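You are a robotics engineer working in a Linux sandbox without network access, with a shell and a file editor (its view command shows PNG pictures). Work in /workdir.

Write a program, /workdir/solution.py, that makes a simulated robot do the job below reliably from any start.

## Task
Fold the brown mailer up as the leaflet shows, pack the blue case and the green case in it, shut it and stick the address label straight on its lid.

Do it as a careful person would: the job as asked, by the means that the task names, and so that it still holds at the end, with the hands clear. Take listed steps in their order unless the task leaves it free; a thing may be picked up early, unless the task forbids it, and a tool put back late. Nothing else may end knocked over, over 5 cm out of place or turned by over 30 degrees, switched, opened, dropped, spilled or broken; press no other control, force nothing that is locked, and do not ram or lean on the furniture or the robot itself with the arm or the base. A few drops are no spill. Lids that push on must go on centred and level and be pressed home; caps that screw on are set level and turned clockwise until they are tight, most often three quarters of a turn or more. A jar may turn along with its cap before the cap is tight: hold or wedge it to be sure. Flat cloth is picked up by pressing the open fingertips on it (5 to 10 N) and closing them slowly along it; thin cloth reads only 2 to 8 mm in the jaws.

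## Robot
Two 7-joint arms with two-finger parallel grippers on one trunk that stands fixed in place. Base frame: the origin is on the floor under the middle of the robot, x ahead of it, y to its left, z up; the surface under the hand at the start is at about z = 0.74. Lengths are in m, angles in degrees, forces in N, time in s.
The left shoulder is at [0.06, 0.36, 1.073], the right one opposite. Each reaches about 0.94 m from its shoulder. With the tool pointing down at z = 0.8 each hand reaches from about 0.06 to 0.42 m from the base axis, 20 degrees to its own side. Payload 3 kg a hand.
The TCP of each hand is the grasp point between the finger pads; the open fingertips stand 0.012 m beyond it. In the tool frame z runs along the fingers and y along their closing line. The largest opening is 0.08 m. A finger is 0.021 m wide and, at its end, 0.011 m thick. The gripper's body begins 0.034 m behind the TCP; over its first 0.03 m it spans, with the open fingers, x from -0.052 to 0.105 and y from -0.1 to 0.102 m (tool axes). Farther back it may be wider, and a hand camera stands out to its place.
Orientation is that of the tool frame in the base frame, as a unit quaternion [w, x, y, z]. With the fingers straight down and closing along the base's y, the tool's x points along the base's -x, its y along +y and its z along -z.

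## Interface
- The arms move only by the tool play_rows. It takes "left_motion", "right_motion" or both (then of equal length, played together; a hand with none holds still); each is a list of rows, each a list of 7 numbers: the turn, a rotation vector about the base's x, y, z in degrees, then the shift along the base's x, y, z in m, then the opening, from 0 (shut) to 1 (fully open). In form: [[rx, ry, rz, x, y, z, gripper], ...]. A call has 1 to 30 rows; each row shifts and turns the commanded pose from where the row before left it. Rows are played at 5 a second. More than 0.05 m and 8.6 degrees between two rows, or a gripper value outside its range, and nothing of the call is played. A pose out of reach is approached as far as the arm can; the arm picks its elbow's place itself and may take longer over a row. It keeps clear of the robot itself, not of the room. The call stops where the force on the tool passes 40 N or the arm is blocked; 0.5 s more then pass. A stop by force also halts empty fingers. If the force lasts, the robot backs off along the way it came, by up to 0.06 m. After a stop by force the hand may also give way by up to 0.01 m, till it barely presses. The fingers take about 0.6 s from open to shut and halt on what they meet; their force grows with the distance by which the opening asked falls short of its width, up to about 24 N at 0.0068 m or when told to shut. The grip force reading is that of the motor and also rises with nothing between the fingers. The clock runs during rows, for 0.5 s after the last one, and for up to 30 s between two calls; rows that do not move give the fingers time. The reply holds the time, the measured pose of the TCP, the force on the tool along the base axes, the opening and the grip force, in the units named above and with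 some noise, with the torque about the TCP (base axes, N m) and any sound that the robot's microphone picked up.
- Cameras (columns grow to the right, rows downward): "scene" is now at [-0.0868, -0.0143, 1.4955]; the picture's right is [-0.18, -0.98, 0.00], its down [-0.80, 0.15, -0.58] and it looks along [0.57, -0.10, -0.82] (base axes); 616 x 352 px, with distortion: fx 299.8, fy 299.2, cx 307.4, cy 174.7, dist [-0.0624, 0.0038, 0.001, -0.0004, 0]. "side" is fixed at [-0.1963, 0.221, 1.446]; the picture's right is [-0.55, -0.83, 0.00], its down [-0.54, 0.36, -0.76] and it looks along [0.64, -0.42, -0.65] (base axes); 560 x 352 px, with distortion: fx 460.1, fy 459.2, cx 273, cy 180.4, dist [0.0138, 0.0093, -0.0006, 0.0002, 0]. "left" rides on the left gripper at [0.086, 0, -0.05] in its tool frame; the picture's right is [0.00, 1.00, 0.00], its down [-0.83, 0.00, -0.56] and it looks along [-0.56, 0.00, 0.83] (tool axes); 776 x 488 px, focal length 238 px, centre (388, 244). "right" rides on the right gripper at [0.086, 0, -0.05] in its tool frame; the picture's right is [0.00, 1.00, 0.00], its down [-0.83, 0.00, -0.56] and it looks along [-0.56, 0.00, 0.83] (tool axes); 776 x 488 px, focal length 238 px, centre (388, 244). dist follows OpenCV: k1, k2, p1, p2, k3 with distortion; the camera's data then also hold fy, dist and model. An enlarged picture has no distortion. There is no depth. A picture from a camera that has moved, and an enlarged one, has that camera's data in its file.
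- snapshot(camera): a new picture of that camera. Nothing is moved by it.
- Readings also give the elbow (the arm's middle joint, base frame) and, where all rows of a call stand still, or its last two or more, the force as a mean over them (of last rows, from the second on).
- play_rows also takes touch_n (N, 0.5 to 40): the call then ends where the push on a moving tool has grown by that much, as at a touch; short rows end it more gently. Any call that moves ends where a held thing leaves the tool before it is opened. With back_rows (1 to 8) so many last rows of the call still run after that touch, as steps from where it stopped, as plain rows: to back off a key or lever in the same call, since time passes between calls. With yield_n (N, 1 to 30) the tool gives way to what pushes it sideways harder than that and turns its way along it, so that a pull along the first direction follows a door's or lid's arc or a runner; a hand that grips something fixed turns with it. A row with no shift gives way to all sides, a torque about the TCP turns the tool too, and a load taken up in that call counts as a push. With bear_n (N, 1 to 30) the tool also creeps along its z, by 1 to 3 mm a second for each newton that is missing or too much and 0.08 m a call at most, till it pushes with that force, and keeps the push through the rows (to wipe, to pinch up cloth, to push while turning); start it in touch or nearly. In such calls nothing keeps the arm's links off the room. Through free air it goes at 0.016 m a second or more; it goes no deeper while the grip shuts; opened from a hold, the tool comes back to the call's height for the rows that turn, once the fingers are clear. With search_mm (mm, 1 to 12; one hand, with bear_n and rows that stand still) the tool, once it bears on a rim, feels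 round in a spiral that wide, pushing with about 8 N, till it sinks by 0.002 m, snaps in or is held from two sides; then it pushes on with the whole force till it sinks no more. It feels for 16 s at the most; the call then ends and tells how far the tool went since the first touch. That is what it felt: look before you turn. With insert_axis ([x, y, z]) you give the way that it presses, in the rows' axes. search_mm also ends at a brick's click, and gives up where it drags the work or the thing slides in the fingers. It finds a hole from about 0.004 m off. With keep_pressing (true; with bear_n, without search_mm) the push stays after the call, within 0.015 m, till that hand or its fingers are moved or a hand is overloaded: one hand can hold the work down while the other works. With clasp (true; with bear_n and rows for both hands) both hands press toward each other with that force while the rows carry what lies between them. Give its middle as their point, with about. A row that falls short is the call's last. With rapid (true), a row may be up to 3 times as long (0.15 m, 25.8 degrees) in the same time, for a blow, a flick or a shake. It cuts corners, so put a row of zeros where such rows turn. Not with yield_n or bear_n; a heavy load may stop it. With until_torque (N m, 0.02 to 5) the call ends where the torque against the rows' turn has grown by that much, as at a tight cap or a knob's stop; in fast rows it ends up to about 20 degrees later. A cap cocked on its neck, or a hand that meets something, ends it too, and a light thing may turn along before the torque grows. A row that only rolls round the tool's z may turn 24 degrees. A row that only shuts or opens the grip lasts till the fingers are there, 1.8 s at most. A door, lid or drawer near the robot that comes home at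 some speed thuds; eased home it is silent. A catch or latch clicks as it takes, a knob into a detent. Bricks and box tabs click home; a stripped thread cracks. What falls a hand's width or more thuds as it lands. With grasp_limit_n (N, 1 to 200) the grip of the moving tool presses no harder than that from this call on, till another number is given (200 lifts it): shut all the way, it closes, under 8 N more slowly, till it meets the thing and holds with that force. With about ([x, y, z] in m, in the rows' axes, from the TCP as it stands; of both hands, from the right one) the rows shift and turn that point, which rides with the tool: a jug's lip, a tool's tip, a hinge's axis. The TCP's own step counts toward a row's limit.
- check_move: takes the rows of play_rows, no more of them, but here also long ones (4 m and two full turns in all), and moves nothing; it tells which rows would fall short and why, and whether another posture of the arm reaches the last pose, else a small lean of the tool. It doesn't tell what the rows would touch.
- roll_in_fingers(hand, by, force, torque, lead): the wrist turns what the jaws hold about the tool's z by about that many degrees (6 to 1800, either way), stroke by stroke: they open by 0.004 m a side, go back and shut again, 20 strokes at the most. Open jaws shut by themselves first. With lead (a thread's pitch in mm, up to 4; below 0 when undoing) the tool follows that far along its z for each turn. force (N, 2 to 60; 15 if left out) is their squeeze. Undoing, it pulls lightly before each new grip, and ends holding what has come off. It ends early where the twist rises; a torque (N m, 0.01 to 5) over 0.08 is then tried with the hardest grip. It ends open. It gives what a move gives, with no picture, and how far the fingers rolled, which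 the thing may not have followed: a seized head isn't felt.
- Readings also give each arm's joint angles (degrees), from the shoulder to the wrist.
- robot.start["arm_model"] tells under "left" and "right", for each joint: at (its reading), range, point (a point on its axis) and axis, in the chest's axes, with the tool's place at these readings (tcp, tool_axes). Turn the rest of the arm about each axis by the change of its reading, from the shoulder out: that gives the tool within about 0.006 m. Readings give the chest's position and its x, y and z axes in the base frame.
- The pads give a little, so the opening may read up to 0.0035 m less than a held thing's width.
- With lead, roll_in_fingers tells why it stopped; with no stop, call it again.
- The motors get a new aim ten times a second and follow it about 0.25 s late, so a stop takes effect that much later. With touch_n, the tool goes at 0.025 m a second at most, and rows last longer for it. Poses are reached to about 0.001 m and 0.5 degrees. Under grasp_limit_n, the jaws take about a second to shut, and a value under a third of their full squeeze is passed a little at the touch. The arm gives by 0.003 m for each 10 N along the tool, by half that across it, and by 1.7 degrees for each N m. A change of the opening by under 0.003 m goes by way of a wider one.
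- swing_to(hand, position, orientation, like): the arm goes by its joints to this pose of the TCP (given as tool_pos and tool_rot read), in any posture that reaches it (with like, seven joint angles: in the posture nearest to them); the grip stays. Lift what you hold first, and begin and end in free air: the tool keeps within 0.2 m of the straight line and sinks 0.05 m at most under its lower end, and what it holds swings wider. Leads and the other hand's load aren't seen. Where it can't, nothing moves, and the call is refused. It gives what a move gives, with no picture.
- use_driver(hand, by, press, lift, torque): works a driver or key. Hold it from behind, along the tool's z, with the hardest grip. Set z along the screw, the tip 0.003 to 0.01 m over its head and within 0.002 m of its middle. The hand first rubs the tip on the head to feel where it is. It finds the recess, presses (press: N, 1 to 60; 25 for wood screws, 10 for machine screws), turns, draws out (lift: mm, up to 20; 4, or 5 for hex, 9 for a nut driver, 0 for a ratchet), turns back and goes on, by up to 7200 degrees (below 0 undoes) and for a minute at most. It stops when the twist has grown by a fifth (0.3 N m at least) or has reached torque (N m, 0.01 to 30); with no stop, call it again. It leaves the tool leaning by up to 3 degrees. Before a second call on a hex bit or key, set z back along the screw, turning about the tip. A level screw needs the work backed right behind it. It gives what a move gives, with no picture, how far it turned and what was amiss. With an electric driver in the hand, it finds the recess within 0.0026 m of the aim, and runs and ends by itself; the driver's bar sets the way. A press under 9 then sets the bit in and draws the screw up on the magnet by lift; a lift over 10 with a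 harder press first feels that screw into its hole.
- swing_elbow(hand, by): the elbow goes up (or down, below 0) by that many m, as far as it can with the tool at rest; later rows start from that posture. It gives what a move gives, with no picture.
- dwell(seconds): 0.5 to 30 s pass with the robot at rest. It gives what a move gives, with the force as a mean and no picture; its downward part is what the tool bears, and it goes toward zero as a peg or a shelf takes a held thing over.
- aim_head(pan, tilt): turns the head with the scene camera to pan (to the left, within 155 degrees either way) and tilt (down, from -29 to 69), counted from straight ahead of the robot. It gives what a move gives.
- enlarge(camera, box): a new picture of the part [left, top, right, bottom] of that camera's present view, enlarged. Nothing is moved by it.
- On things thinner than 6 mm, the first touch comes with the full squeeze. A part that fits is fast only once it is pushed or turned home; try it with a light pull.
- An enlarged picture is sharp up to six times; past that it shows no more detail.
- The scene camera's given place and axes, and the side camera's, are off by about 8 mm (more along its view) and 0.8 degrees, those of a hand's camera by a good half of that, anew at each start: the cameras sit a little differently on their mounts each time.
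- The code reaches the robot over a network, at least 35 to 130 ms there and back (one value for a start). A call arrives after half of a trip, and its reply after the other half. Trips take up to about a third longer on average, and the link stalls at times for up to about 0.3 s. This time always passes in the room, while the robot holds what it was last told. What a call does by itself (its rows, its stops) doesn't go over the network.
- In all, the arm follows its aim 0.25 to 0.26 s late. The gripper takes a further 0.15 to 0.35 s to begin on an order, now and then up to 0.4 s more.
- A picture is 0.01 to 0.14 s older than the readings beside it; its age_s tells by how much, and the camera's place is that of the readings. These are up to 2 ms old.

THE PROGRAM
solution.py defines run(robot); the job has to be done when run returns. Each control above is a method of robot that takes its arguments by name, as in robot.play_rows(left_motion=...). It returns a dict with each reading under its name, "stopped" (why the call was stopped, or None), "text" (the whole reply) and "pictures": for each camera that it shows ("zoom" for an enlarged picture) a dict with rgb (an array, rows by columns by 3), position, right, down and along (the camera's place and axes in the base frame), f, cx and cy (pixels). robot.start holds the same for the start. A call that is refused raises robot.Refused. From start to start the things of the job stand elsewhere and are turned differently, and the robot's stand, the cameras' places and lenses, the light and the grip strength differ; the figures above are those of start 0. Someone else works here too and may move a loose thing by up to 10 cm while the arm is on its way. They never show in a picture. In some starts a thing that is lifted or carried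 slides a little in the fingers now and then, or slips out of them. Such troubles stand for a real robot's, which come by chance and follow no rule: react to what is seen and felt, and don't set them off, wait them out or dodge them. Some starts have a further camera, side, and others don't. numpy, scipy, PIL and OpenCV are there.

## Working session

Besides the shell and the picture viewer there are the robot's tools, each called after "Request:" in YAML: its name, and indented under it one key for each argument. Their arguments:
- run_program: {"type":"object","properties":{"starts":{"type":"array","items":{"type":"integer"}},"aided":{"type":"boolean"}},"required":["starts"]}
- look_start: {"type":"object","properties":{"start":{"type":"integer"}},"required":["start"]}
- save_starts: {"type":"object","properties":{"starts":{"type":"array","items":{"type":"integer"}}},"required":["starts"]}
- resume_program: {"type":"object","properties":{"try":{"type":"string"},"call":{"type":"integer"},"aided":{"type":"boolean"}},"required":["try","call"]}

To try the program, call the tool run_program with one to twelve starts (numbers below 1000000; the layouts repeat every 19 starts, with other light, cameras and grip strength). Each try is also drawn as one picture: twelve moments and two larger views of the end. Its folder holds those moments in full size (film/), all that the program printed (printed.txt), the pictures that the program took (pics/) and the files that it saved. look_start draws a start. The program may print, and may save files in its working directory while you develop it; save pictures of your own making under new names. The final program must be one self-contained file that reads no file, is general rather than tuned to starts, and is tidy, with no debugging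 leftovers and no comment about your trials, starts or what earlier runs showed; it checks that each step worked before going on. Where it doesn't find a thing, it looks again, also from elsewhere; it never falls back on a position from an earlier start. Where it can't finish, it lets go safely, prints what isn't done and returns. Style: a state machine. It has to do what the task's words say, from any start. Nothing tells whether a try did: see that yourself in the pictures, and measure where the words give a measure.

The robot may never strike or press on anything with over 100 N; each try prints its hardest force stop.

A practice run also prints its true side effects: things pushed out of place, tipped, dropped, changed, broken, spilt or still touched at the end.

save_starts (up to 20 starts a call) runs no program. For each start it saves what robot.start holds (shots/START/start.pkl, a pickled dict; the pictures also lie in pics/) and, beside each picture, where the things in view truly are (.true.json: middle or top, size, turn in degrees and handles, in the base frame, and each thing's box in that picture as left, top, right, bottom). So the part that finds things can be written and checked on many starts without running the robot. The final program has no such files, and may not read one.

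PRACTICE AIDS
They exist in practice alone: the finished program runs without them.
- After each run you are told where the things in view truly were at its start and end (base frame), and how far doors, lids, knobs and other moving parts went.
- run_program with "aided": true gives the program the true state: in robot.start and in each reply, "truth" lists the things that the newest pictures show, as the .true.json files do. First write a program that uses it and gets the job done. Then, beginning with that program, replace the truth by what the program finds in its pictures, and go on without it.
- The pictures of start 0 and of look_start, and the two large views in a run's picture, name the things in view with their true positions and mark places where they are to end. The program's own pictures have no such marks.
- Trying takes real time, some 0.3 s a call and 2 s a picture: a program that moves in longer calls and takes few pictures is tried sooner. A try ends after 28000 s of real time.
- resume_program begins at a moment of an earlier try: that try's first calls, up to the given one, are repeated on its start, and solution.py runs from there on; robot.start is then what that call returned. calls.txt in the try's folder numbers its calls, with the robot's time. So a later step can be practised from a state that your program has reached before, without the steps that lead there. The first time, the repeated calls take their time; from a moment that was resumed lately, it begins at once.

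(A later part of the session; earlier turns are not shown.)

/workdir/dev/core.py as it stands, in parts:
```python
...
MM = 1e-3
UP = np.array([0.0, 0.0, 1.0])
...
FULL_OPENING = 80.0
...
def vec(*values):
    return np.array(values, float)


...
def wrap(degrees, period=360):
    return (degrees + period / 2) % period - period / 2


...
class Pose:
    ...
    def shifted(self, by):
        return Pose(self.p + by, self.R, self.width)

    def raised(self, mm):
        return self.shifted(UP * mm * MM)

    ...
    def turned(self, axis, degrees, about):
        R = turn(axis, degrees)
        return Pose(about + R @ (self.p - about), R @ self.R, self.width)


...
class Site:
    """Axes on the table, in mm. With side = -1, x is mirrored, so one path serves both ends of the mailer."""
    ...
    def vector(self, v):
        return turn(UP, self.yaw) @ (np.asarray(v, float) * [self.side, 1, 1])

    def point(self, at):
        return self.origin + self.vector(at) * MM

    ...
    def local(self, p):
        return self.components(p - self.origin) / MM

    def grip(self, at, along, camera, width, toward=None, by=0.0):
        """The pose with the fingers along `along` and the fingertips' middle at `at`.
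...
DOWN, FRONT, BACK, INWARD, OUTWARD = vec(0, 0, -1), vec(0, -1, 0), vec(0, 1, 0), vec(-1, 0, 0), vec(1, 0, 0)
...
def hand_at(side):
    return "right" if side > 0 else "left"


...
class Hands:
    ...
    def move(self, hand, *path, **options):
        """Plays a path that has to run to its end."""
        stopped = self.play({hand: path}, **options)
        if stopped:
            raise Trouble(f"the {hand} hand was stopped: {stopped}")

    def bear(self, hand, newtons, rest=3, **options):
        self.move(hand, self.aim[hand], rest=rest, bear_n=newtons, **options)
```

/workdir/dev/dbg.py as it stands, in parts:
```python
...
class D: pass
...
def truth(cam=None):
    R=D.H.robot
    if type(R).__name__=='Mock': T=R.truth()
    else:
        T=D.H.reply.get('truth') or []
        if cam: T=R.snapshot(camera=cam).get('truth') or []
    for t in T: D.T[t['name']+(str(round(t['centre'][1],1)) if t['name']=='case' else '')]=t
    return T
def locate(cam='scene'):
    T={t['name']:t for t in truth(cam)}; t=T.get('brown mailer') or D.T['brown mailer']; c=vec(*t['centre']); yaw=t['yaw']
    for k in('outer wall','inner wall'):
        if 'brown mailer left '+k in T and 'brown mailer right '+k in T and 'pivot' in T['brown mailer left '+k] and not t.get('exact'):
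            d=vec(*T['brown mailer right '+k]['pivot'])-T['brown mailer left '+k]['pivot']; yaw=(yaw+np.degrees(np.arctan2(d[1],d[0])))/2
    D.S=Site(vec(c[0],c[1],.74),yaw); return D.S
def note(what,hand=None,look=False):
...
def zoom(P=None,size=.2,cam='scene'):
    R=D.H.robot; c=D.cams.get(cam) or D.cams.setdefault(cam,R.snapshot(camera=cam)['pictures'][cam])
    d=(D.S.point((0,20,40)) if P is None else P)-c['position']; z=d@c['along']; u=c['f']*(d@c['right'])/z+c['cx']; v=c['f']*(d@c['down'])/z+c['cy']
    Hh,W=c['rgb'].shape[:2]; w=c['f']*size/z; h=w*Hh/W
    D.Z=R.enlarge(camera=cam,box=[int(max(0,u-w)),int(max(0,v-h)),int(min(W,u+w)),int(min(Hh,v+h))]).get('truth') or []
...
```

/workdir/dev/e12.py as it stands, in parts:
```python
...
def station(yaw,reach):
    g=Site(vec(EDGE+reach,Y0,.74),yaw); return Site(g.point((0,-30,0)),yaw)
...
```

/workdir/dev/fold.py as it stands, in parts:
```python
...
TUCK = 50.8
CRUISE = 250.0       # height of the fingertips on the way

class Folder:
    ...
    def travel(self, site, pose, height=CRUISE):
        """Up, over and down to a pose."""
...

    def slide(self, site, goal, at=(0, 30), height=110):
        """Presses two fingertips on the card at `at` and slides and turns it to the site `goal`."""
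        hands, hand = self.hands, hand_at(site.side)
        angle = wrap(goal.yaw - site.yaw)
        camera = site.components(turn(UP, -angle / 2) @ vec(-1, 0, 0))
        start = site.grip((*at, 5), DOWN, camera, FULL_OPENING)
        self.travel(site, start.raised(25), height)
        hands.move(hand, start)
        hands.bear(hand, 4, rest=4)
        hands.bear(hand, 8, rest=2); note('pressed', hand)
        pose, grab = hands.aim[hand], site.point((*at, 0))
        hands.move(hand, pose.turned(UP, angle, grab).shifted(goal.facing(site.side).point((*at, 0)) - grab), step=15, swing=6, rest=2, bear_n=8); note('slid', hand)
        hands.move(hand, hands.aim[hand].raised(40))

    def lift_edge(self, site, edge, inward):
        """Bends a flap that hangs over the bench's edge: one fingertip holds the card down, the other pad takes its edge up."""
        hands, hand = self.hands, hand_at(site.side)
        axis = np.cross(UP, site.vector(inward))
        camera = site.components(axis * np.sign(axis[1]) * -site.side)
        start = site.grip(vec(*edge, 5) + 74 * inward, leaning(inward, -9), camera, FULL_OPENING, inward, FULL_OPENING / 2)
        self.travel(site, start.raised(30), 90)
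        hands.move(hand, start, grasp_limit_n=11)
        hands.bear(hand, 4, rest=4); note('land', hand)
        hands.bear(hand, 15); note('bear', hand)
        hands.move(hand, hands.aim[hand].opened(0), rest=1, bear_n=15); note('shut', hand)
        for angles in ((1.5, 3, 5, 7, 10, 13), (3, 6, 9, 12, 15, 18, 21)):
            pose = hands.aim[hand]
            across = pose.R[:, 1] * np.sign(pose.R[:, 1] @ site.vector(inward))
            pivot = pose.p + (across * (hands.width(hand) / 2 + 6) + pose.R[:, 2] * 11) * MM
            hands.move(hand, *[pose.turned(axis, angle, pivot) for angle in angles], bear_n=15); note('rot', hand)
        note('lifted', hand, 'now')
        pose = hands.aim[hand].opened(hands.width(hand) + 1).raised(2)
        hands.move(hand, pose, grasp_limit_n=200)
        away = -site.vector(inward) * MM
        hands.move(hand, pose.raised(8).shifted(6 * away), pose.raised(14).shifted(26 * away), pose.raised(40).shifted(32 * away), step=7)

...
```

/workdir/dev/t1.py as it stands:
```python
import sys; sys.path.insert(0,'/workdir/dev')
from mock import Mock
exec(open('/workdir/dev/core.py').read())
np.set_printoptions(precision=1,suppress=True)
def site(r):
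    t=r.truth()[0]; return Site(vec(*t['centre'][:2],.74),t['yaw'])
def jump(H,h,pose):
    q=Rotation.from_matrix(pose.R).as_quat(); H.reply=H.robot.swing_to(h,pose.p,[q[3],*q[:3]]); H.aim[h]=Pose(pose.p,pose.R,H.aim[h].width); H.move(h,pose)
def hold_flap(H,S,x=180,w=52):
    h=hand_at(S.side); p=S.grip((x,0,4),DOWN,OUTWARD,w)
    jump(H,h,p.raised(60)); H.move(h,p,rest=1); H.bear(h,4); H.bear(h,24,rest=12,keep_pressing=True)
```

```bash
cd /workdir/dev; cat dbg.py e12.py mk.sh m.py stub.py; cat kin.py
```

```text
np.set_printoptions(precision=1,suppress=True,linewidth=220)
class D: pass
def short(n): return {'lid':'lid','tuck flap':'tuck'}.get(n[13:],''.join(w[0] for w in n[13:].split()))
def truth(cam=None):
    R=D.H.robot
    if type(R).__name__=='Mock': T=R.truth()
    else:
        T=D.H.reply.get('truth') or []
        if cam: T=R.snapshot(camera=cam).get('truth') or []
    for t in T: D.T[t['name']+(str(round(t['centre'][1],1)) if t['name']=='case' else '')]=t
    return T
def locate(cam='scene'):
    T={t['name']:t for t in truth(cam)}; t=T.get('brown mailer') or D.T['brown mailer']; c=vec(*t['centre']); yaw=t['yaw']
    for k in('outer wall','inner wall'):
        if 'brown mailer left '+k in T and 'brown mailer right '+k in T and 'pivot' in T['brown mailer left '+k] and not t.get('exact'):
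            d=vec(*T['brown mailer right '+k]['pivot'])-T['brown mailer left '+k]['pivot']; yaw=(yaw+np.degrees(np.arctan2(d[1],d[0])))/2
    D.S=Site(vec(c[0],c[1],.74),yaw); return D.S
def note(what,hand=None,look=False):
    H=D.H; S=D.S; s='%-8s t=%.0f'%(what,H.reply['clock'])
    if hand:
        m=H.measured(hand); s+=' %s p%s e%s F%s T%s w%.1f'%(hand[0],S.local(m.p),S.components(m.p-H.aim[hand].p)*1000,S.components(H.force(hand)),S.components(H.torque(hand))*100,H.width(hand))
        if what=='travel': s+=' q%s elbow%s'%(np.round(H.reply[hand+'_joint angles']).astype(int),np.round(np.array(H.reply.get(hand+'_elbow',0))*100))
    snd=[l for l in H.heard[getattr(D,'n',0):].split('\n') if 'sound' in l or 'click' in l or 'left the' in l]; D.n=len(H.heard)
    if type(H.robot).__name__=='Mock':
        if look: H.robot.log(what)
        return
    print(s,snd or '')
    if look:
        if look!='now' and D.pics: zoom()
        T=truth(hand if (D.cam or look=='now') and hand else None)
        if look!='now' and D.pics: T=T+D.Z
        print('      ',' '.join('%s=%.0f'%kv for kv in {short(t['name']):t['now'] for t in T if 'now' in t and abs(t['now'])>1}.items()),[(t['centre'],t['yaw'],t['tilt']) for t in T if t['name']=='brown mailer'][-1:])
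def zoom(P=None,size=.2,cam='scene'):
    R=D.H.robot; c=D.cams.get(cam) or D.cams.setdefault(cam,R.snapshot(camera=cam)['pictures'][cam])
    d=(D.S.point((0,20,40)) if P is None else P)-c['position']; z=d@c['along']; u=c['f']*(d@c['right'])/z+c['cx']; v=c['f']*(d@c['down'])/z+c['cy']
    Hh,W=c['rgb'].shape[:2]; w=c['f']*size/z; h=w*Hh/W
    D.Z=R.enlarge(camera=cam,box=[int(max(0,u-w)),int(max(0,v-h)),int(min(W,u+w)),int(min(Hh,v+h))]).get('truth') or []
def run(robot):
    D.T={}; D.cams={}; D.Z=[]; D.pics=True; D.cam=False; D.H=Hands(robot); D.F=Folder(D.H); locate('scene')
    try: main(D.H,D.F,D.S)
    except (Trouble,robot.Refused) as e:
        print('TROUBLE',e,[l[:200] for l in D.H.reply['text'].split('\n') if not l.startswith(('clock','left_','right_','chest','head'))]); note('trouble','left'); note('trouble','right',True)
EDGE=.40; Y0=-.07
def now(*names): return [D.T.get('brown mailer '+n,{}).get('now',0) for n in names]
def move_case(H,F,c,yaw,to,yaw2):
    S=Site(vec(*c,.74),wrap(yaw,180),-1); cam=S.components(vec(-1,0,0)); cam=vec(np.sign(cam[0]),0,0)
    p=S.grip((0,0,3),DOWN,cam,80); F.travel(S,p.raised(30),100); H.move('left',p); H.move('left',p.opened(0),rest=2); note('case','left')
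    q=Site(vec(*to,.74),wrap(yaw2,180),-1).grip((0,0,4),DOWN,cam,0); F.travel(S,q,40); H.move('left',q.opened(80)); H.move('left',q.opened(80).raised(100))
def station(yaw,reach):
    g=Site(vec(EDGE+reach,Y0,.74),yaw); return Site(g.point((0,-30,0)),yaw)
def main(H,F,S):
    move_case(H,F,(.669,.064),-111,(.48,.22),0)
    H.move('left',Pose(vec(.45,.32,1.0),np.diag([-1.,1,-1]),80))
    for yaw,reach,edge,inward,names in((180,.16,(204.5,-24),INWARD,('right inner wall','right wall top')),(90,.167,(0,242),FRONT,('tuck flap','lid')),(0,.16,(-204.5,-24),OUTWARD,('left inner wall','left wall top')),(-90,.095,(28,-103.5),BACK,('front wall',))):
        g=station(yaw,reach); F.slide(locate(None),g); S=locate('scene'); print('GOAL',g.local(S.origin),S.yaw-yaw)
        F.lift_edge(S,edge,inward); truth('right'); print('SET',names,now(*names)); zoom(size=.3)
        if sum(now(*names))<7: raise Trouble('lift')
    S=locate(); F.hold_flap(S.facing(-1)); S=locate()
    F.fold_back_wall(S); note('BACK','right',True); S=locate()
    F.fold_front_wall(S); note('FRONT','right',True); S=locate()
    F.fold_ear(S,-1); note('EAR','right',True)
    F.fold_ear(S,1); note('EAR','right',True)
#!/bin/bash
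cd /workdir/dev; cat core.py kin.py fold.py dbg.py "$@" > ../solution.py
python /workdir/dev/stub.py
import sys,runpy; sys.path.insert(0,'/workdir/dev')
from mock import Mock
kw=eval('dict(%s)'%(sys.argv[1] if len(sys.argv)>1 else '')); film=kw.pop('film',None)
r=Mock(**kw)
if film: t0=film.pop('t0',0); r.roll(film.pop('dt'),**film); r.nextf=t0
runpy.run_path('/workdir/solution.py')['run'](r); r.log('end'); print('maxF',r.maxF)
if r.frames: r.save(6)
import pickle,json,runpy,sys,numpy as np,io,contextlib,ast
from scipy.spatial.transform import Rotation as Rot
class R:
    class Refused(Exception): pass
    def __init__(s,n=8):
        s.start=pickle.load(open(f'/workdir/shots/{n}/start.pkl','rb')); T=s.start['truth']=json.load(open(f'/workdir/shots/{n}/pics/000_scene.true.json'))['things']
        s.start['arm_model']=ast.literal_eval(open('/workdir/runs/002_start4/printed.txt').read().split('\n')[1])
        T+=[dict(name='brown mailer '+k,now=20.) for k in('front wall','tuck flap','left inner wall','right inner wall')]
        s.s=dict(s.start); s.s['text']=''; s.s['stopped']=None; s.n=0
    def play_rows(s,**k):
        s.n+=1; s.s=dict(s.s)
        for h in('left','right'):
            rows=k.get(h+'_motion',[]); assert len(rows)<=30
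            for r in rows:
                assert np.linalg.norm(r[:3])<=8.6 and np.linalg.norm(r[3:6])<=0.05 and 0<=r[6]<=1,r
                s.s[h+'_tool_pos']=np.array(s.s[h+'_tool_pos'])+r[3:6]; q=s.s[h+'_tool_rot']
                q=(Rot.from_rotvec(r[:3],degrees=True)*Rot.from_quat([*q[1:],q[0]])).as_quat(); s.s[h+'_tool_rot']=[q[3],*q[:3]]; s.s[h+'_gripper_width']=r[6]*.08
        return s.s
    def enlarge(s,**k): return dict(s.s,pictures={'zoom':s.start['pictures']['scene']})
    def __getattr__(s,n): return lambda **k:s.s
r=R(); o=io.StringIO()
with contextlib.redirect_stdout(o): runpy.run_path('/workdir/solution.py')['run'](r)
print('stub ok',r.n,[l[:100] for l in o.getvalue().split('\n') if 'TROUBLE' in l])


class Arm:
    """Kinematics of one arm, used to choose postures with the elbow up and the joints off their limits."""

    def __init__(self, model, reply):
        chest, axes = np.array(reply["chest position"]), np.array(reply["chest axes"]).T
        self.at = np.radians(model["at"])
        self.low, self.high = np.radians(model["range"]).T
        self.points = chest + np.array(model["point"]) @ axes.T
        self.axes = np.array([unit(axes @ axis) for axis in model["axis"]])
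        self.tcp = chest + axes @ model["tcp"]
        self.tool = Rotation.from_matrix(axes @ np.array(model["tool_axes"]).T).as_matrix()

    def chain(self, q):
        """The joints' points and axes, the TCP and the tool's axes at these angles."""
        R, shift, points, axes = np.eye(3), np.zeros(3), [], []
        for point, axis, step in zip(self.points, self.axes, Rotation.from_rotvec(self.axes * (q - self.at)[:, None]).as_matrix()):
            points.append(R @ point + shift)
            axes.append(R @ axis)
            shift = shift + R @ (point - step @ point)
            R = R @ step
        return np.array(points), np.array(axes), R @ self.tcp + shift, R @ self.tool

    def solve(self, pose, seed):
        """Returns (cost, joint angles) of a comfortable posture near `seed`; the cost is infinite out of reach."""
        weights = np.diag([0.15, 0.1, 0.6, 0, 0.25, 0.1, 0.15])
        easy = np.radians([0, 0, 0, 110, 0, 70, -45])
        margin = np.radians(25)

        def residuals(q):
            points, _, tcp, R = self.chain(q)
            crowded = np.maximum(0, margin - np.minimum(q - self.low, self.high - q))
            return np.r_[(tcp - pose.p) * 300, np.radians(turn_between(pose.R, R)) * 60, weights @ (q - easy), 3 * crowded]

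        def slopes(q):
            points, axes, tcp, _ = self.chain(q)
            crowded = 1.0 * (self.high - q < margin) - 1.0 * (q - self.low < margin)
            return np.vstack([np.cross(axes, tcp - points).T * 300, axes.T * 60, weights, 3 * np.diag(crowded)])

        fit = least_squares(residuals, np.clip(seed, self.low + 0.02, self.high - 0.02), slopes,
                            bounds=(self.low + 0.01, self.high - 0.01), max_nfev=60, ftol=1e-4)
        return (fit.cost if np.linalg.norm(fit.fun[:6]) < 0.5 else np.inf), fit.x

    def posture(self, pose):
        seeds = (np.radians([20, 20, 0, 110, 0, 55, roll]) for roll in (-140, -45, 60))
        return min((self.solve(pose, seed) for seed in seeds), key=lambda found: found[0])
```

```bash
cd /workdir/dev; cat mock.py; cat mont.py ortho.py; cat t2.py t3.py
```

```text
"""Offline mock: blank with plastic creases + two floating compliant hands, robot-like API."""
import numpy as np, mujoco, cv2, ast
from scipy.spatial.transform import Rotation as Rot
A=np.array
def arc(cx,cy,r,a0,a1,n=4): return [(cx+r*np.cos(a),cy+r*np.sin(a)) for a in np.radians(np.linspace(a0,a1,n))]
def rect(x0,x1,y0,y1): return [(x0,y0),(x1,y0),(x1,y1),(x0,y1)]
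P={}  # name: parent, pivot, axis, polys, crease length
P['base']=(None,None,None,[rect(-74.5,74.5,-45.6,45.6)]+[[(s*x,y) for x,y in q] for s in(1,-1) for q in(rect(74.5,83.2,11,45.6),rect(74.5,83.2,-45.6,-11),rect(79.5,83.2,-11,11))],0)
P['fw']=('base',(0,-45.6),(-1,0),[rect(-80,-11,-103.5,-45.6),rect(11,80,-103.5,-45.6),rect(-11,11,-93,-45.6)],160)
P['bw']=('base',(0,45.6),(1,0),[rect(-80,80,45.6,103.6)],160)
P['lid']=('bw',(0,103.6),(1,0),[rect(-72,72,103.6,191.2)],144)
P['tuck']=('lid',(0,191.2),(1,0),[[(-67.5,191.2),(67.5,191.2)]+arc(47.5,222,20,0,90)+arc(-47.5,222,20,90,180)],135)
for s,n in((1,'r'),(-1,'l')):
    m=lambda q:[(s*x,y) for x,y in q]
    ear=[(80,49),(121,49),(121,86),(97,101.5),(80,101.5)]
    P[n+'fe']=('fw',(s*80,-75),(0,-s),[m([(x,-y) for x,y in ear])],52)
    P[n+'be']=('bw',(s*80,75),(0,-s),[m(ear)],52)
    P[n+'ow']=('base',(s*83.2,0),(0,-s),[m(rect(83.2,141.3,-46.5,46.5))],91)
    P[n+'wt']=(n+'ow',(s*141.3,0),(0,-s),[m(rect(141.3,148,-42.5,42.5))],85)
    P[n+'iw']=(n+'wt',(s*148,0),(0,-s),[m([(148,-42.3),(204.5,-39.5),(204.5,39.5),(148,42.3)]),m(rect(204.5,207.5,-9,9))],85)
    P[n+'w']=('lid',(s*72,145),(0,-s),[m([(72,106),(88,111),(103,121),(114,132),(121,143),(121,167),(72,184)])],78)
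FULL={'fw':'front wall','bw':'back wall','lid':'lid','tuck':'tuck flap'}
for n,w in(('r','right'),('l','left')): FULL.update({n+'fe':w+' front ear',n+'be':w+' back ear',n+'ow':w+' outer wall',n+'wt':w+' wall top',n+'iw':w+' inner wall',n+'w':w+' lid wing'})
SETX=[0,6,12,21,31,40,58,88,113,132,141,147,180,400]; SETY=[0,0,3,7,12,17,28,45,59,72,78,83,108,320]
MX=[0,6,12,21,40,88,147,400]; MY=[0,.042,.065,.095,.135,.185,.23,.26]
def vs(v): return ' '.join('%.6f'%x for x in np.ravel(v))
def build(c,yaw,edge,cases):
    meshes=[]
    def mesh(v): meshes.append('<mesh name="m%d" vertex="%s"/>'%(len(meshes),vs(A(v)/1000))); return 'm%d'%(len(meshes)-1)
    def panel(n):
        par,piv,ax,polys,L=P[n]
        s='<body name="%s" %s>'%(n,'pos="%f %f 0.7415" euler="0 0 %f"'%(c[0],c[1],yaw) if par is None else '')
        s+='<joint type="free" damping="0.00002"/>' if par is None else '<joint name="%s" pos="%s" axis="%s" armature="0.00001" damping="%f" range="-170 178"/>'%(n,vs(A([*piv,0])/1000),vs([*ax,0]),L*1e-5)
        for i,q in enumerate(polys): s+='<geom name="%s.%d" type="mesh" mesh="%s" density="150" friction="0.45" rgba=".8 .6 .38 1"/>'%(n,i,mesh([(x,y,z) for x,y in q for z in(-1.5,1.5)]))
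        if n=='base': s+='<site name="rslot" pos=".0765 0 0" size=".001"/><site name="lslot" pos="-.0765 0 0" size=".001"/>'
        if n[1:]=='iw': s+='<site name="%s" pos="%f 0 0" size=".001"/>'%(n,.206 if n[0]=='r' else -.206)
        return s+''.join(panel(k) for k in P if P[k][0]==n)+'</body>'
    def hand(h,y):
        g=lambda n,v,col,mu=.85:'<body gravcomp="1"><geom name="%s.%s" type="mesh" mesh="%s" mass=".001" priority="1" friction="%f .004" condim="4" rgba="%s 1" contype="%d" conaffinity="%d"/></body>'%(h,n,mesh(v),mu,col,2 if h=='left' else 4,5 if h=='left' else 3)
        box=lambda x,y,z:[(a,b,c_) for a in x for b in y for c_ in z]
        s='<body name="%s" pos="0.45 %f 1.02" quat="0 0 1 0" gravcomp="1"><joint type="free"/><inertial pos="0 0 0" mass="3" diaginertia=".03 .03 .03"/>'%(h,y)
        s+=g('body',[(a*t,b*w,z) for t,w,z in((14,98,-34),(20,102,-40),(23,102,-60),(27,100,-85),(27,80,-110)) for a in(1,-1) for b in(1,-1)],'.9 .9 .9',.6)
        s+=g('block',box((-52,-20),(-13,13),(-46,-83)),'.6 .6 .9',.6)
        Rc=Rot.from_euler('y',-34,degrees=True).as_matrix()
        s+=g('cam',A(box((-12.5,12.5),(-12.5,12.5),(-12.5,12.5)))@Rc.T+[95,0,-67],'.9 .3 .3',.6)
        s+=g('stick',[(x,b,z+d) for x,z in((30,-97),(85,-72)) for b in(-6,6) for d in(-5,5)],'.5 .3 .3',.6)
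        s+=g('link7',[(x,y_,z) for x,y_ in arc(0,0,45,0,330,12) for z in(-110,-260)],'.8 .8 .8',.6)
        for k in(1,-1):
            s+='<body name="%s%d" gravcomp="1"><joint name="%s%d" type="slide" axis="0 %d 0" range="0 .04" damping="60" armature=".5"/><inertial pos="0 0 0" mass=".05" diaginertia="1e-5 1e-5 1e-5"/>'%(h,k,h,k,k)
            s+=g('fin%d'%k,[(a*t,k*y_,z) for t,ys,z in((8.75,(1.2,11),12),(10.5,(1.5,25),-23),(10.5,(1.5,26),-36)) for a in(1,-1) for y_ in ys],'.35 .35 .35')
            s+=g('pad%d'%k,box((-8.5,8.5),(0,8*k),(-6,11.2)),'.15 .15 .15')+'</body>'
        return s+'</body>'
    body=panel('base')+hand('left',.25)+hand('right',-.3)
    for i,(x,y,a) in enumerate(cases): body+='<body name="case%d" pos="%f %f .748" euler="0 0 %f"><freejoint/><geom name="case%d." type="box" size=".049 .026 .008" mass=".05" friction=".45" rgba="%s 1"/></body>'%(i,x,y,a,i,('.2 .3 .9','.2 .8 .4')[i])
    ex=''.join('<exclude body1="%s1" body2="%s-1"/>'%(h,h) for h in('left','right'))+'<exclude body1="row" body2="riw"/><exclude body1="low" body2="liw"/>'*0
    eq=''.join('<joint joint1="%s1" joint2="%s-1" solref=".004 1" solimp=".999 .9999 .001"/>'%(h,h) for h in('left','right'))
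    eq+=''.join('<connect site1="%siw" site2="%sslot" active="false" solref=".01 1"/>'%(n,n) for n in 'rl')
    return mujoco.MjModel.from_xml_string('''<mujoco><option timestep="0.002" integrator="implicitfast" cone="elliptic" impratio="10"/>
<default><geom solref=".005 1" solimp=".98 .995 .001"/></default><asset>%s</asset><worldbody>
<geom name="table." type="box" size=".4 .9 .02" pos="%f 0 .72" priority="1" friction=".3" rgba=".55 .62 .66 1"/>%s</worldbody><contact>%s</contact><equality>%s</equality></mujoco>'''%(''.join(meshes),edge+.4,body,ex,eq))
class Mock:
    class Refused(Exception): pass
    def __init__(s,c=(.5,0),yaw=-90,edge=.35,cases=(),law='plateau',seed=0,sets=None,gain=1):
        s.m=m=build(c,yaw,edge,cases); s.d=d=mujoco.MjData(m); s.rng=np.random.default_rng(seed); s.law=law; s.nc=len(cases)
        s.J=[n for n in P if n!='base']; s.jid=A([m.joint(n).id for n in s.J]); s.qa=m.jnt_qposadr[s.jid]; s.L=A([P[n][4] for n in s.J])/160*gain
        s.peak=np.zeros(len(s.J))+6.; s.rest=np.zeros(len(s.J)); s.latch={'r':False,'l':False}
        for n,v in (sets or {}).items():
            i=s.J.index(n); s.rest[i]=v; s.peak[i]=max(6,np.interp(abs(v),SETY[1:],SETX[1:])); d.qpos[s.qa[i]]=np.radians(v)
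        s.H={}
        for h in('left','right'):
            b=m.body(h); da=m.jnt_dofadr[b.jntadr[0]]; m.dof_damping[da:da+3]=170; m.dof_damping[da+3:da+6]=2
            f=[m.joint(h+k).id for k in('1','-1')]; d.qpos[m.jnt_qposadr[f]]=.04
            s.H[h]=dict(b=b.id,da=da,qa=m.jnt_qposadr[b.jntadr[0]],fq=m.jnt_qposadr[f],fd=m.jnt_dofadr[f],g=1.,lim=24.,keep=False,F=np.zeros(3),T=np.zeros(3),gf=0,off=np.zeros(3))
        for h,H in s.H.items(): H['p'],H['R']=s.pose(h); H['ap'],H['aR']=s.pose(h)
        s.frames=[]; s.film=0; s.touch={}; s.sounds=[]; s.hi=np.zeros(len(s.J)); s.view=dict(); s.maxF=0
        s.step(.3); s.start=s.reply(None); s.start['arm_model']=ast.literal_eval(open('/workdir/runs/002_start4/printed.txt').read().split('\n')[1]); s.start['pictures']={}
    def pose(s,h): b=s.H[h]['b']; return s.d.xpos[b].copy(),s.d.xmat[b].reshape(3,3).copy()
    def creases(s):
        th=np.degrees(s.d.qpos[s.qa]); s.hi=np.maximum(s.hi,th)
        s.peak=np.maximum(s.peak,abs(th)); e=s.peak-np.interp(s.peak,SETX,SETY)
        s.rest=np.clip(s.rest,th-e,th+e)
        k=np.interp(s.peak,MX,MY)/e if s.law=='plateau' else .0045+0*e
        s.m.jnt_stiffness[s.jid]=k*s.L*57.3; s.m.qpos_spring[s.qa]=np.radians(s.rest)
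        for i,n in enumerate('rl'):
            if not s.latch[n] and th[s.J.index(n+'iw')]>50 and np.linalg.norm(s.d.site_xpos[s.m.site(n+'iw').id]-s.d.site_xpos[s.m.site(n+'slot').id])<.003: s.latch[n]=True; s.sounds.append('a click'); s.d.eq_active[2+i]=1
    def step(s,T,fn=None):
        m,d=s.m,s.d; n=max(1,int(round(T/.008))); e=np.zeros(3); q=np.zeros(4); q2=np.zeros(4)
        for i in range(n):
            if fn: fn((i+1)/n)
            for h,H in s.H.items():
                p,R=s.pose(h); H['ap']+=(H['p']-H['ap'])*.06; mujoco.mju_mat2Quat(q,(H['R']@H['aR'].T).ravel()); mujoco.mju_quat2Vel(e,q,1)
                mujoco.mju_axisAngle2Quat(q2,e/(np.linalg.norm(e)+1e-12),np.linalg.norm(e)*.06); M=np.zeros(9); mujoco.mju_quat2Mat(M,q2); H['aR']=M.reshape(3,3)@H['aR']
                mujoco.mju_mat2Quat(q,(H['aR']@R.T).ravel()); mujoco.mju_quat2Vel(e,q,1)
                F=2600*(H['ap']+H['off']-p); Tq=34*e; d.xfrc_applied[H['b']]=[*F,*Tq]; v=d.qvel[H['da']:H['da']+6]
                H['F']=H['F']*.8+.2*(170*v[:3]-F); H['T']=H['T']*.8+.2*(2*R@v[3:]-Tq)
                w=d.qpos[H['fq']].sum(); H['gf']=np.clip((H['g']*.08-w)*3500,-H['lim'],24); d.qfrc_applied[H['fd']]=H['gf']; m.dof_damping[H['fd']]=300
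            s.creases()
            mujoco.mj_step(m,d,4)
            if i%5==0:
                f=np.zeros(6)
                for j in range(d.ncon):
                    a,b=sorted([m.geom(int(g)).name for g in d.contact[j].geom],key=lambda x:not x.startswith(('left','right')))
                    if a.startswith(('left','right')):
                        mujoco.mj_contactForce(m,d,j,f); k=a[0].upper()+a.split('.')[1][:3]+'-'+(b if b.startswith(('left','right')) else b.split('.')[0]); s.touch[k]=max(s.touch.get(k,0),f[0])
            if s.film and d.time>=s.nextf: s.nextf+=s.film; s.shot()
    def ang(s): return dict(zip(s.J,np.degrees(s.d.qpos[s.qa])))
    def truth(s):
        b=s.m.body('base').id; R=s.d.xmat[b].reshape(3,3)
        T=[dict(name='brown mailer',centre=s.d.xpos[b].tolist(),yaw=np.degrees(np.arctan2(R[1,0],R[0,0])),tilt=np.degrees(np.arccos(min(1,R[2,2]))),exact=True)]
        for i in range(s.nc):
            b=s.m.body('case%d'%i).id; R=s.d.xmat[b].reshape(3,3); T.append(dict(name='case',centre=s.d.xpos[b].tolist(),yaw=np.degrees(np.arctan2(R[1,0],R[0,0]))))
        return T+[dict(name='brown mailer '+FULL[n],now=a) for n,a in s.ang().items()]
    def reply(s,stopped):
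        r=dict(clock=round(s.d.time,1),stopped=stopped,text='\n'.join('sound: '+x for x in s.sounds),truth=s.truth(),pictures={}); s.sounds=[]
        r['chest position']=[0,0,1.0723]; r['chest axes']=np.eye(3).tolist()
        for h,H in s.H.items():
            p,R=s.pose(h); q=Rot.from_matrix(R).as_quat()
            r.update({h+'_tool_pos':p-H['off'],h+'_tool_rot':[q[3],*q[:3]],h+'_force':H['F'].copy(),h+'_ft_torque':H['T'].copy(),h+'_gripper_width':s.d.qpos[H['fq']].sum(),h+'_gripper_force':abs(H['gf']),h+'_joint angles':s.start['arm_model'][h]['at'] if hasattr(s,'start') else [0,0,0,120,0,50,0]})
        return r
    def reset(s,h): H=s.H[h]; H['p'],H['R']=s.pose(h); H['p']=H['p']-H['off']; H['keep']=False
    def play_rows(s,left_motion=None,right_motion=None,touch_n=None,bear_n=None,keep_pressing=False,grasp_limit_n=None,rapid=False):
        rows={h:A(v,float) for h,v in(('left',left_motion),('right',right_motion)) if v is not None}; N=len(next(iter(rows.values()))); assert N<=30; stop=None
        for h,v in rows.items():
            assert (np.linalg.norm(v[:,:3],axis=1)<=8.6).all() and (np.linalg.norm(v[:,3:6],axis=1)<=.05).all() and (v[:,6]>=0).all() and (v[:,6]<=1).all()
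            if s.H[h]['keep']: s.reset(h)
            if grasp_limit_n: s.H[h]['lim']=min(24,grasp_limit_n)
        F0={h:s.H[h]['F'].copy() for h in rows}
        for i in range(N):
            T=max(.2,max(np.linalg.norm(v[i,3:6]) for v in rows.values())/.025) if touch_n else .2
            for h,v in rows.items():
                if not v[i,:6].any() and abs(v[i,6]-s.H[h]['g'])>.04: T=max(T,.9)
            n=int(round(T/.04))
            for k in range(n):
                for h,v in rows.items():
                    H=s.H[h]; H['p']=H['p']+v[i,3:6]/n; H['R']=Rot.from_rotvec(v[i,:3]/n,degrees=True).as_matrix()@H['R']; H['g']=v[i,6]
                    if bear_n: z=H['R'][:,2]; H['p']=H['p']+z*np.clip((bear_n+H['F']@z)*.001,-.02,.02)*.04
                    if touch_n and np.linalg.norm(H['F']-F0[h])>touch_n: stop='touch'
                for H in s.H.values():
                    s.maxF=max(s.maxF,np.linalg.norm(H['F']))
                    if np.linalg.norm(H['F'])>40: stop='force'
                if stop: break
                s.step(.04)
            if stop: break
        if stop:
            for h in s.H:
                if stop=='force' or not s.H[h]['keep']: s.reset(h)
        s.step(.5); r=s.reply(stop)
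        if bear_n:
            for h in rows:
                if keep_pressing: s.H[h]['keep']=True
                else: s.reset(h)
        return r
    def dwell(s,seconds): s.step(seconds); return s.reply(None)
    def swing_to(s,hand,position,orientation,like=None):
        H=s.H[hand]; s.d.qpos[H['qa']:H['qa']+7]=[*position,*orientation]; mujoco.mj_forward(s.m,s.d); H['p'],H['R']=s.pose(hand); H['ap'],H['aR']=s.pose(hand); H['keep']=False; s.step(.1); return s.reply(None)
    def snapshot(s,camera): return dict(truth=s.truth(),pictures={},text='',stopped=None)
    enlarge=lambda s,camera,box:s.snapshot(camera)
    def log(s,t=''):
        a=s.ang(); T=s.truth()[0]
        print('%-10s t=%.0f'%(t,s.d.time),' '.join('%s=%.0f%s'%(n,a[n],'(%.0f)'%h if h>a[n]+6 else '') for n,h in zip(s.J,s.hi) if abs(a[n])>1.5 or h>8),'| at %.1f %.1f z%.1f yaw%.1f tilt%.0f'%(*(A(T['centre'])*1000-[500,0,741.5]),T['yaw']+90,T['tilt']),'latch' *sum(s.latch.values()),'|',' '.join('%s:%.0f'%kv for kv in s.touch.items() if kv[1]>.15))
        s.touch={}; s.hi=np.degrees(s.d.qpos[s.qa])
    def roll(s,dt,**view): s.film=dt; s.nextf=s.d.time; s.view=view
    def shot(s,**kw):
        v=dict(az=-25,el=25,at=(.52,0,.81),size=.42,W=300,Hh=230); v.update(s.view); v.update(kw); W,Hh=v['W'],v['Hh']
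        az,el=np.radians([v['az'],v['el']]); f=A([np.cos(el)*np.cos(az),-np.cos(el)*np.sin(az),-np.sin(el)]); r=np.cross(f,[0,0,1]); r/=np.linalg.norm(r); dn=np.cross(f,r); D=1.5
        u,w=np.meshgrid((np.arange(W)-W/2)/W*v['size']/D,(np.arange(Hh)-Hh/2)/W*v['size']/D); V=(f+u[...,None]*r+w[...,None]*dn).reshape(-1,3); V/=np.linalg.norm(V,axis=1)[:,None]
        g=np.zeros(len(V),np.int32); dist=np.zeros(len(V)); nr=np.zeros(len(V)*3)
        mujoco.mj_multiRay(s.m,s.d,A(v['at'])-D*f,V.ravel(),None,1,-1,g,dist,nr,len(V),5)
        sh=.45+.55*abs(nr.reshape(-1,3)@A([-.5,.3,.81])); im=(s.m.geom_rgba[g,2::-1]*sh[:,None]*255*(g>=0)[:,None]).reshape(Hh,W,3); bid=s.m.geom_bodyid[g].reshape(Hh,W)
        im[1:][bid[1:]!=bid[:-1]]*=.4; im[:,1:][bid[:,1:]!=bid[:,:-1]]*=.4; im=im.astype('u1').copy(); cv2.putText(im,'%.1f'%s.d.time,(2,12),0,.45,(0,255,255),1); s.frames.append(im)
    def save(s,cols=5,path='/tmp/m.png'):
        F=s.frames+[s.frames[0]*0]*(-len(s.frames)%cols); cv2.imwrite(path,np.vstack([np.hstack(F[i:i+cols]) for i in range(0,len(F),cols)]))
if __name__=='__main__':
    import time
    t=time.time(); r=Mock(sets=dict(fw=80,bw=80,rfe=90,rbe=90,riw=20)); r.step(1); print(time.time()-t); r.log(); t=time.time(); r.shot(size=.8); r.shot(az=60); print(time.time()-t); r.save(2)
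import sys,glob,os,cv2,numpy as np
# usage: mont.py rundir [cols] [scale] [first:last] [pattern]
d=sys.argv[1]
if not os.path.isdir(d): d=sorted(glob.glob('/workdir/runs/'+('*' if d=='last' else d+'*')),key=lambda p:(int(os.path.basename(p).split('_')[0])))[-1]
cols=int(sys.argv[2]) if len(sys.argv)>2 else 3
sc=float(sys.argv[3]) if len(sys.argv)>3 else 1
fs=sorted([f for f in glob.glob(d+'/pics/*'+(sys.argv[5] if len(sys.argv)>5 else '')+'*.png') if not os.path.basename(f).startswith('000_')],key=lambda f:int(os.path.basename(f).split('_')[0]))
if len(sys.argv)>4: fs=eval('fs[%s]'%sys.argv[4]) if ':' in sys.argv[4] else [fs[int(i)] for i in sys.argv[4].split(',') if i]
w,h=int(616*sc),int(370*sc)
W=np.zeros((h*((len(fs)+cols-1)//cols),w*cols,3),np.uint8)
for j,f in enumerate(fs):
    i=cv2.imread(f); k=min(w/i.shape[1],h/i.shape[0]); i=cv2.resize(i,None,fx=k,fy=k,interpolation=cv2.INTER_AREA if k<1 else cv2.INTER_CUBIC)[:h,:w]
    i=np.clip(255*(i/max(60,np.percentile(i,99)))**0.8,0,255).astype(np.uint8)
    cv2.putText(i,os.path.basename(f)[:-4],(3,14),0,0.5,(0,255,255),1)
    W[(j//cols)*h:(j//cols)*h+i.shape[0],(j%cols)*w:(j%cols)*w+i.shape[1]]=i
cv2.imwrite('/tmp/m.png',W); print(d,len(fs))
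import pickle,json,cv2,numpy as np,sys
def proj(c,P):
    d=P-np.array(c['position']); z=d@np.array(c['along']); x=d@np.array(c['right'])/z; y=d@np.array(c['down'])/z
    k=c.get('dist')
    if k is not None:
        r2=x*x+y*y; m=1+k[0]*r2+k[1]*r2*r2
        x,y=x*m+2*k[2]*x*y+k[3]*(r2+2*x*x),y*m+k[2]*(r2+2*y*y)+2*k[3]*x*y
    return c['f']*x+c['cx'],c.get('fy',c['f'])*y+c['cy']
out=[]
for s in range(19):
    st=pickle.load(open(f'/workdir/shots/{s}/start.pkl','rb')); c=st['pictures']['scene']
    X,Y=np.meshgrid(np.arange(1.05,0.1,-0.003),np.arange(0.5,-0.7,-0.003),indexing='ij')
    u,v=proj(c,np.stack([X,Y,0*X+0.74],-1))
    im=cv2.remap(c['rgb'][...,::-1].copy(),u.astype('f4'),v.astype('f4'),cv2.INTER_LINEAR)
    im=np.clip(255*(im/np.percentile(im,99))**0.8,0,255).astype('u1')
    for x in(0.3,0.5,0.7,0.9):
        for y in (0.4,0.2,0,-0.2,-0.4,-0.6): cv2.circle(im,(int((0.5-y)/0.003),int((1.05-x)/0.003)),2,(0,0,255) if y else (0,255,255),-1)
    cv2.putText(im,str(s),(3,18),0,0.7,(0,255,255),2); out.append(im)
out.append(out[0]*0)
cv2.imwrite('/tmp/m.png',np.vstack([np.hstack(out[i:i+5]) for i in range(0,20,5)]))
exec(open('/workdir/dev/t1.py').read())
def roll(H,S,r):
    h=hand_at(S.side); Y=-8
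    def at(x,z,w,lean=0): return S.grip((x,Y,z),leaning(OUTWARD,lean),FRONT,w,INWARD,w/2+FINGER)
    jump(H,h,at(214,60,0)); H.move(h,at(214,2,0),rest=1)
    path=[at(83.2+R*cos(a)+o*sin(a)*0,1.5+R*sin(a)-d,0) for a,R,d,o in((5,121,9,0),(9,120,9,0),(15,119,9,0),(25,118,10,0),(40,117,11,0),(55,116,12,0),(70,115,13,0),(85,114,14,0))]
    H.move(h,*path,step=10); r.log('up')
    x,z=83.2+114*cos(85),1.5+114*sin(85)-14
    H.move(h,*[at(x-1.5*i,z,6.5*i,2*i) for i in range(1,9)]); r.log('open')
    def on(a,rr=44): return 76.5+rr*cos(a)+2*sin(a),59.6+rr*sin(a)-2*cos(a)
    H.move(h,*[at(*on(a),52,l) for a,l in((105,16),(120,16),(135,16),(150,16),(165,16),(180,14))],step=10); r.log('flat')
    H.move(h,*[at(x,z,52,l) for x,z,l in((31,50,10),(28,40,5),(25,30,0),(24,24,0))],step=5); r.log('down')
    H.move(h,*[S.grip((x,Y,24),DOWN,FRONT,w) for x,w in((65,45),(68,38),(72,31),(75,24),(78,17),(80,10),(80,0))],rest=3); r.log('shut'); print(H.width(h))
    H.move(h,H.aim[h].opened(25),H.aim[h].opened(25).raised(80)); r.log('off')
if __name__=='__main__':
    r=Mock(sets=dict(fw=80,bw=80,lid=8,tuck=15,rfe=90,rbe=90,lfe=90,lbe=90,riw=6,rwt=6,liw=6,lwt=6)); H=Hands(r); S=site(r)
    hold_flap(H,S.facing(-1)); r.log('hold'); r.roll(3.0,az=0,el=12,size=.5)
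    roll(H,S,r); r.save(6)
exec(open('/workdir/dev/t1.py').read())
def ear(H,S,r,e,wall=80):
    """e=+1 back ear, -1 front ear"""
    h=hand_at(S.side); Z=27; y0=45.6+(Z-1.5)/np.tan(np.radians(wall)); along=leaning(OUTWARD,LEAN)
    def at(x,y,w): return S.grip((x,e*y,Z),along,UP,w,(0,-e,0),w/2+FINGER/2)
    W=46
    jump(H,h,at(108,y0+18,W).backed(70)); H.move(h,at(108,y0+18,W)); r.log('at')
    path=[at(80+x,y0+y,W) for x,y in((28,4),(28,-12),(25,-22),(18,-30),(8,-33),(-4,-33),(-14,-32),(-22,-30))]
    H.move(h,*path,step=8); r.log('swept')
    H.move(h,*[S.grip((58,e*(y0+y),Z),along,UP,w) for y,w in((-3,38),(-4,28),(-4,20),(-3,SQ))],rest=4); r.log('squeezed'); print(H.width(h))
    H.move(h,*[S.grip((x,e*(y0+y),Z),along,UP,w) for x,y,w in((58,-8,30),(60,-14,46),(66,-18,56),(80,-18,56))],step=6); r.log('opened')
    H.move(h,H.aim[h].backed(70)); r.log('off')
LEAN=55;SQ=12
if __name__=='__main__':
    r=Mock(sets=dict(fw=80,bw=80,lid=8,tuck=15,riw=6,rwt=6,liw=6,lwt=6)); H=Hands(r); S=site(r)
    hold_flap(H,S.facing(-1)); r.log('hold'); r.roll(1.0,az=30,el=35,size=.3,at=(.51,-.06,.78))
    ear(H,S,r,1); r.film=0; ear(H,S,r,-1); r.save(6)
```

View /workdir/start0/pics/000_scene.png

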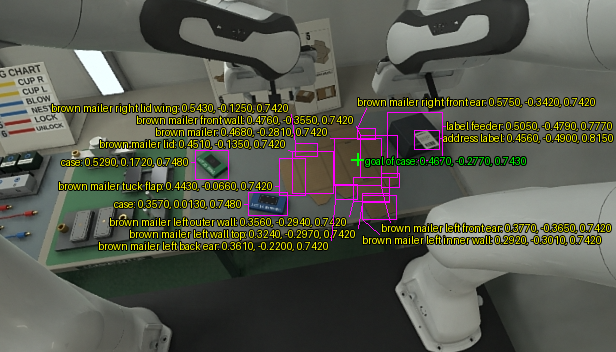

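```bash
cd /workdir/dev; python - <<'E'
import re
s=open('fold.py').read()
a=s.index('    def slide('); b=s.index('    def lift_edge(')
s=s[:a]+'''    def slide(self, site, goal, height=110):
        """Presses two fingertips on the base and slides and turns the blank to the site `goal`."""
        hands, hand = self.hands, hand_at(site.side)
        angle = wrap(goal.yaw - site.yaw)
        halfway = Site(site.origin, site.yaw + angle / 2)
        camera = BACK if halfway.vector(BACK) @ vec(-1, -0.6 * site.side, 0) > 0 else FRONT
        start = site.grip((0, 0, 5), DOWN, camera, FULL_OPENING)
        self.travel(site, start.raised(25), height)
        hands.move(hand, start)
        hands.bear(hand, 4, rest=4)
        hands.bear(hand, 12, rest=2); note('pressed', hand)
        pose, middle = hands.aim[hand], site.point(MIDDLE)
        shift = goal.point(MIDDLE) - middle
        count = int(max(abs(angle) / 5, np.linalg.norm(shift) / MM / 14)) + 1
        hands.move(hand, *[pose.turned(UP, angle * share, middle).shifted(shift * share) for share in np.linspace(0, 1, count + 1)[1:]],
                   rest=2, bear_n=12); note('slid', hand)
        hands.move(hand, hands.aim[hand].raised(40))

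'''+s[b:]
s=s.replace("CRUISE = 250.0","MIDDLE = (0, 30, 0)  # the flat blank needs least room when it turns about this point\nCRUISE = 250.0")
open('fold.py','w').write(s)
s=open('dbg.py').read()
s=s.replace("def zoom(P=None,size=.2,cam='scene'):\n","def zoom(P=None,size=.2,cam='scene'):\n    if type(D.H.robot).__name__=='Mock': return\n")
open('dbg.py','w').write(s)
E
./mk.sh e12.py; cd ..; time python dev/m.py "c=(.528,-.121),yaw=-104,edge=.4"
```

```text
stub ok 99 []
GOAL [11.6  9.6  0. ] -338.5003686364155
lifted     t=36 riw=41 | at 54.9 -47.6 z0.1 yaw-68.8 tilt0  | Rfin-base:7 Rfin-row:8 Rpad-riw:14 Rfin-rwt:4 Rfin-riw:11
SET ('right inner wall', 'right wall top') [np.float64(17.193463199501902), np.float64(1.7604056018945429)]
GOAL [8.7 4.5 0. ] 35.802179416322346
lifted     t=65 tuck=40 rwt=2(10) riw=17(41) | at 98.7 -57.0 z0.1 yaw215.6 tilt0  | Rpad-riw:3 Rfin-riw:10 Rfin-base:6 Rfin-lid:14 Rpad-table:12 Rpad-tuck:7 Rfin-tuck:6
SET ('tuck flap', 'lid') [np.float64(16.846157215645103), np.float64(-0.12338230362467933)]
GOAL [10.   1.3  0. ] 40.61018192621744
lifted     t=98 tuck=17(40) rwt=2 riw=17 | at 94.6 -79.2 z0.1 yaw130.9 tilt0  | Rfin-lid:6 Rpad-tuck:2 Rfin-tuck:6 Rfin-base:8 Rfin-table:12 Rpad-liw:11 Rfin-liw:9
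SET ('left inner wall', 'left wall top') [np.float64(0.00035837287848403934), np.float64(-0.000685409583173414)]
TROUBLE lift ['']
trouble    t=101 tuck=17 rwt=2 riw=17 | at 94.7 -79.0 z0.0 yaw130.9 tilt0  | Rfin-liw:8
end        t=101 tuck=17 rwt=2 riw=17 | at 94.7 -79.0 z0.0 yaw130.9 tilt0  | 
maxF 19.487413155551206
real	0m57.420s
user	0m57.335s
sys	0m0.194s
```

```bash
cd /workdir/dev; python - <<'E'
s=open('e12.py').read()
s=s.replace("        g=station(yaw,reach); F.slide(locate(None),g); S=locate('scene'); print('GOAL',g.local(S.origin),S.yaw-yaw)\n",
"""        g=station(yaw,reach); S=locate('scene')
        for k in range(4):
            F.slide(S,g); truth('right'); S=locate('scene'); print('GOAL',g.local(S.origin),wrap(S.yaw-yaw))
            if abs(wrap(S.yaw-yaw))<6 and np.linalg.norm(g.local(S.origin))<10: break
""")
open('e12.py','w').write(s)
E
./mk.sh e12.py
```

```text
stub ok 174 []
```

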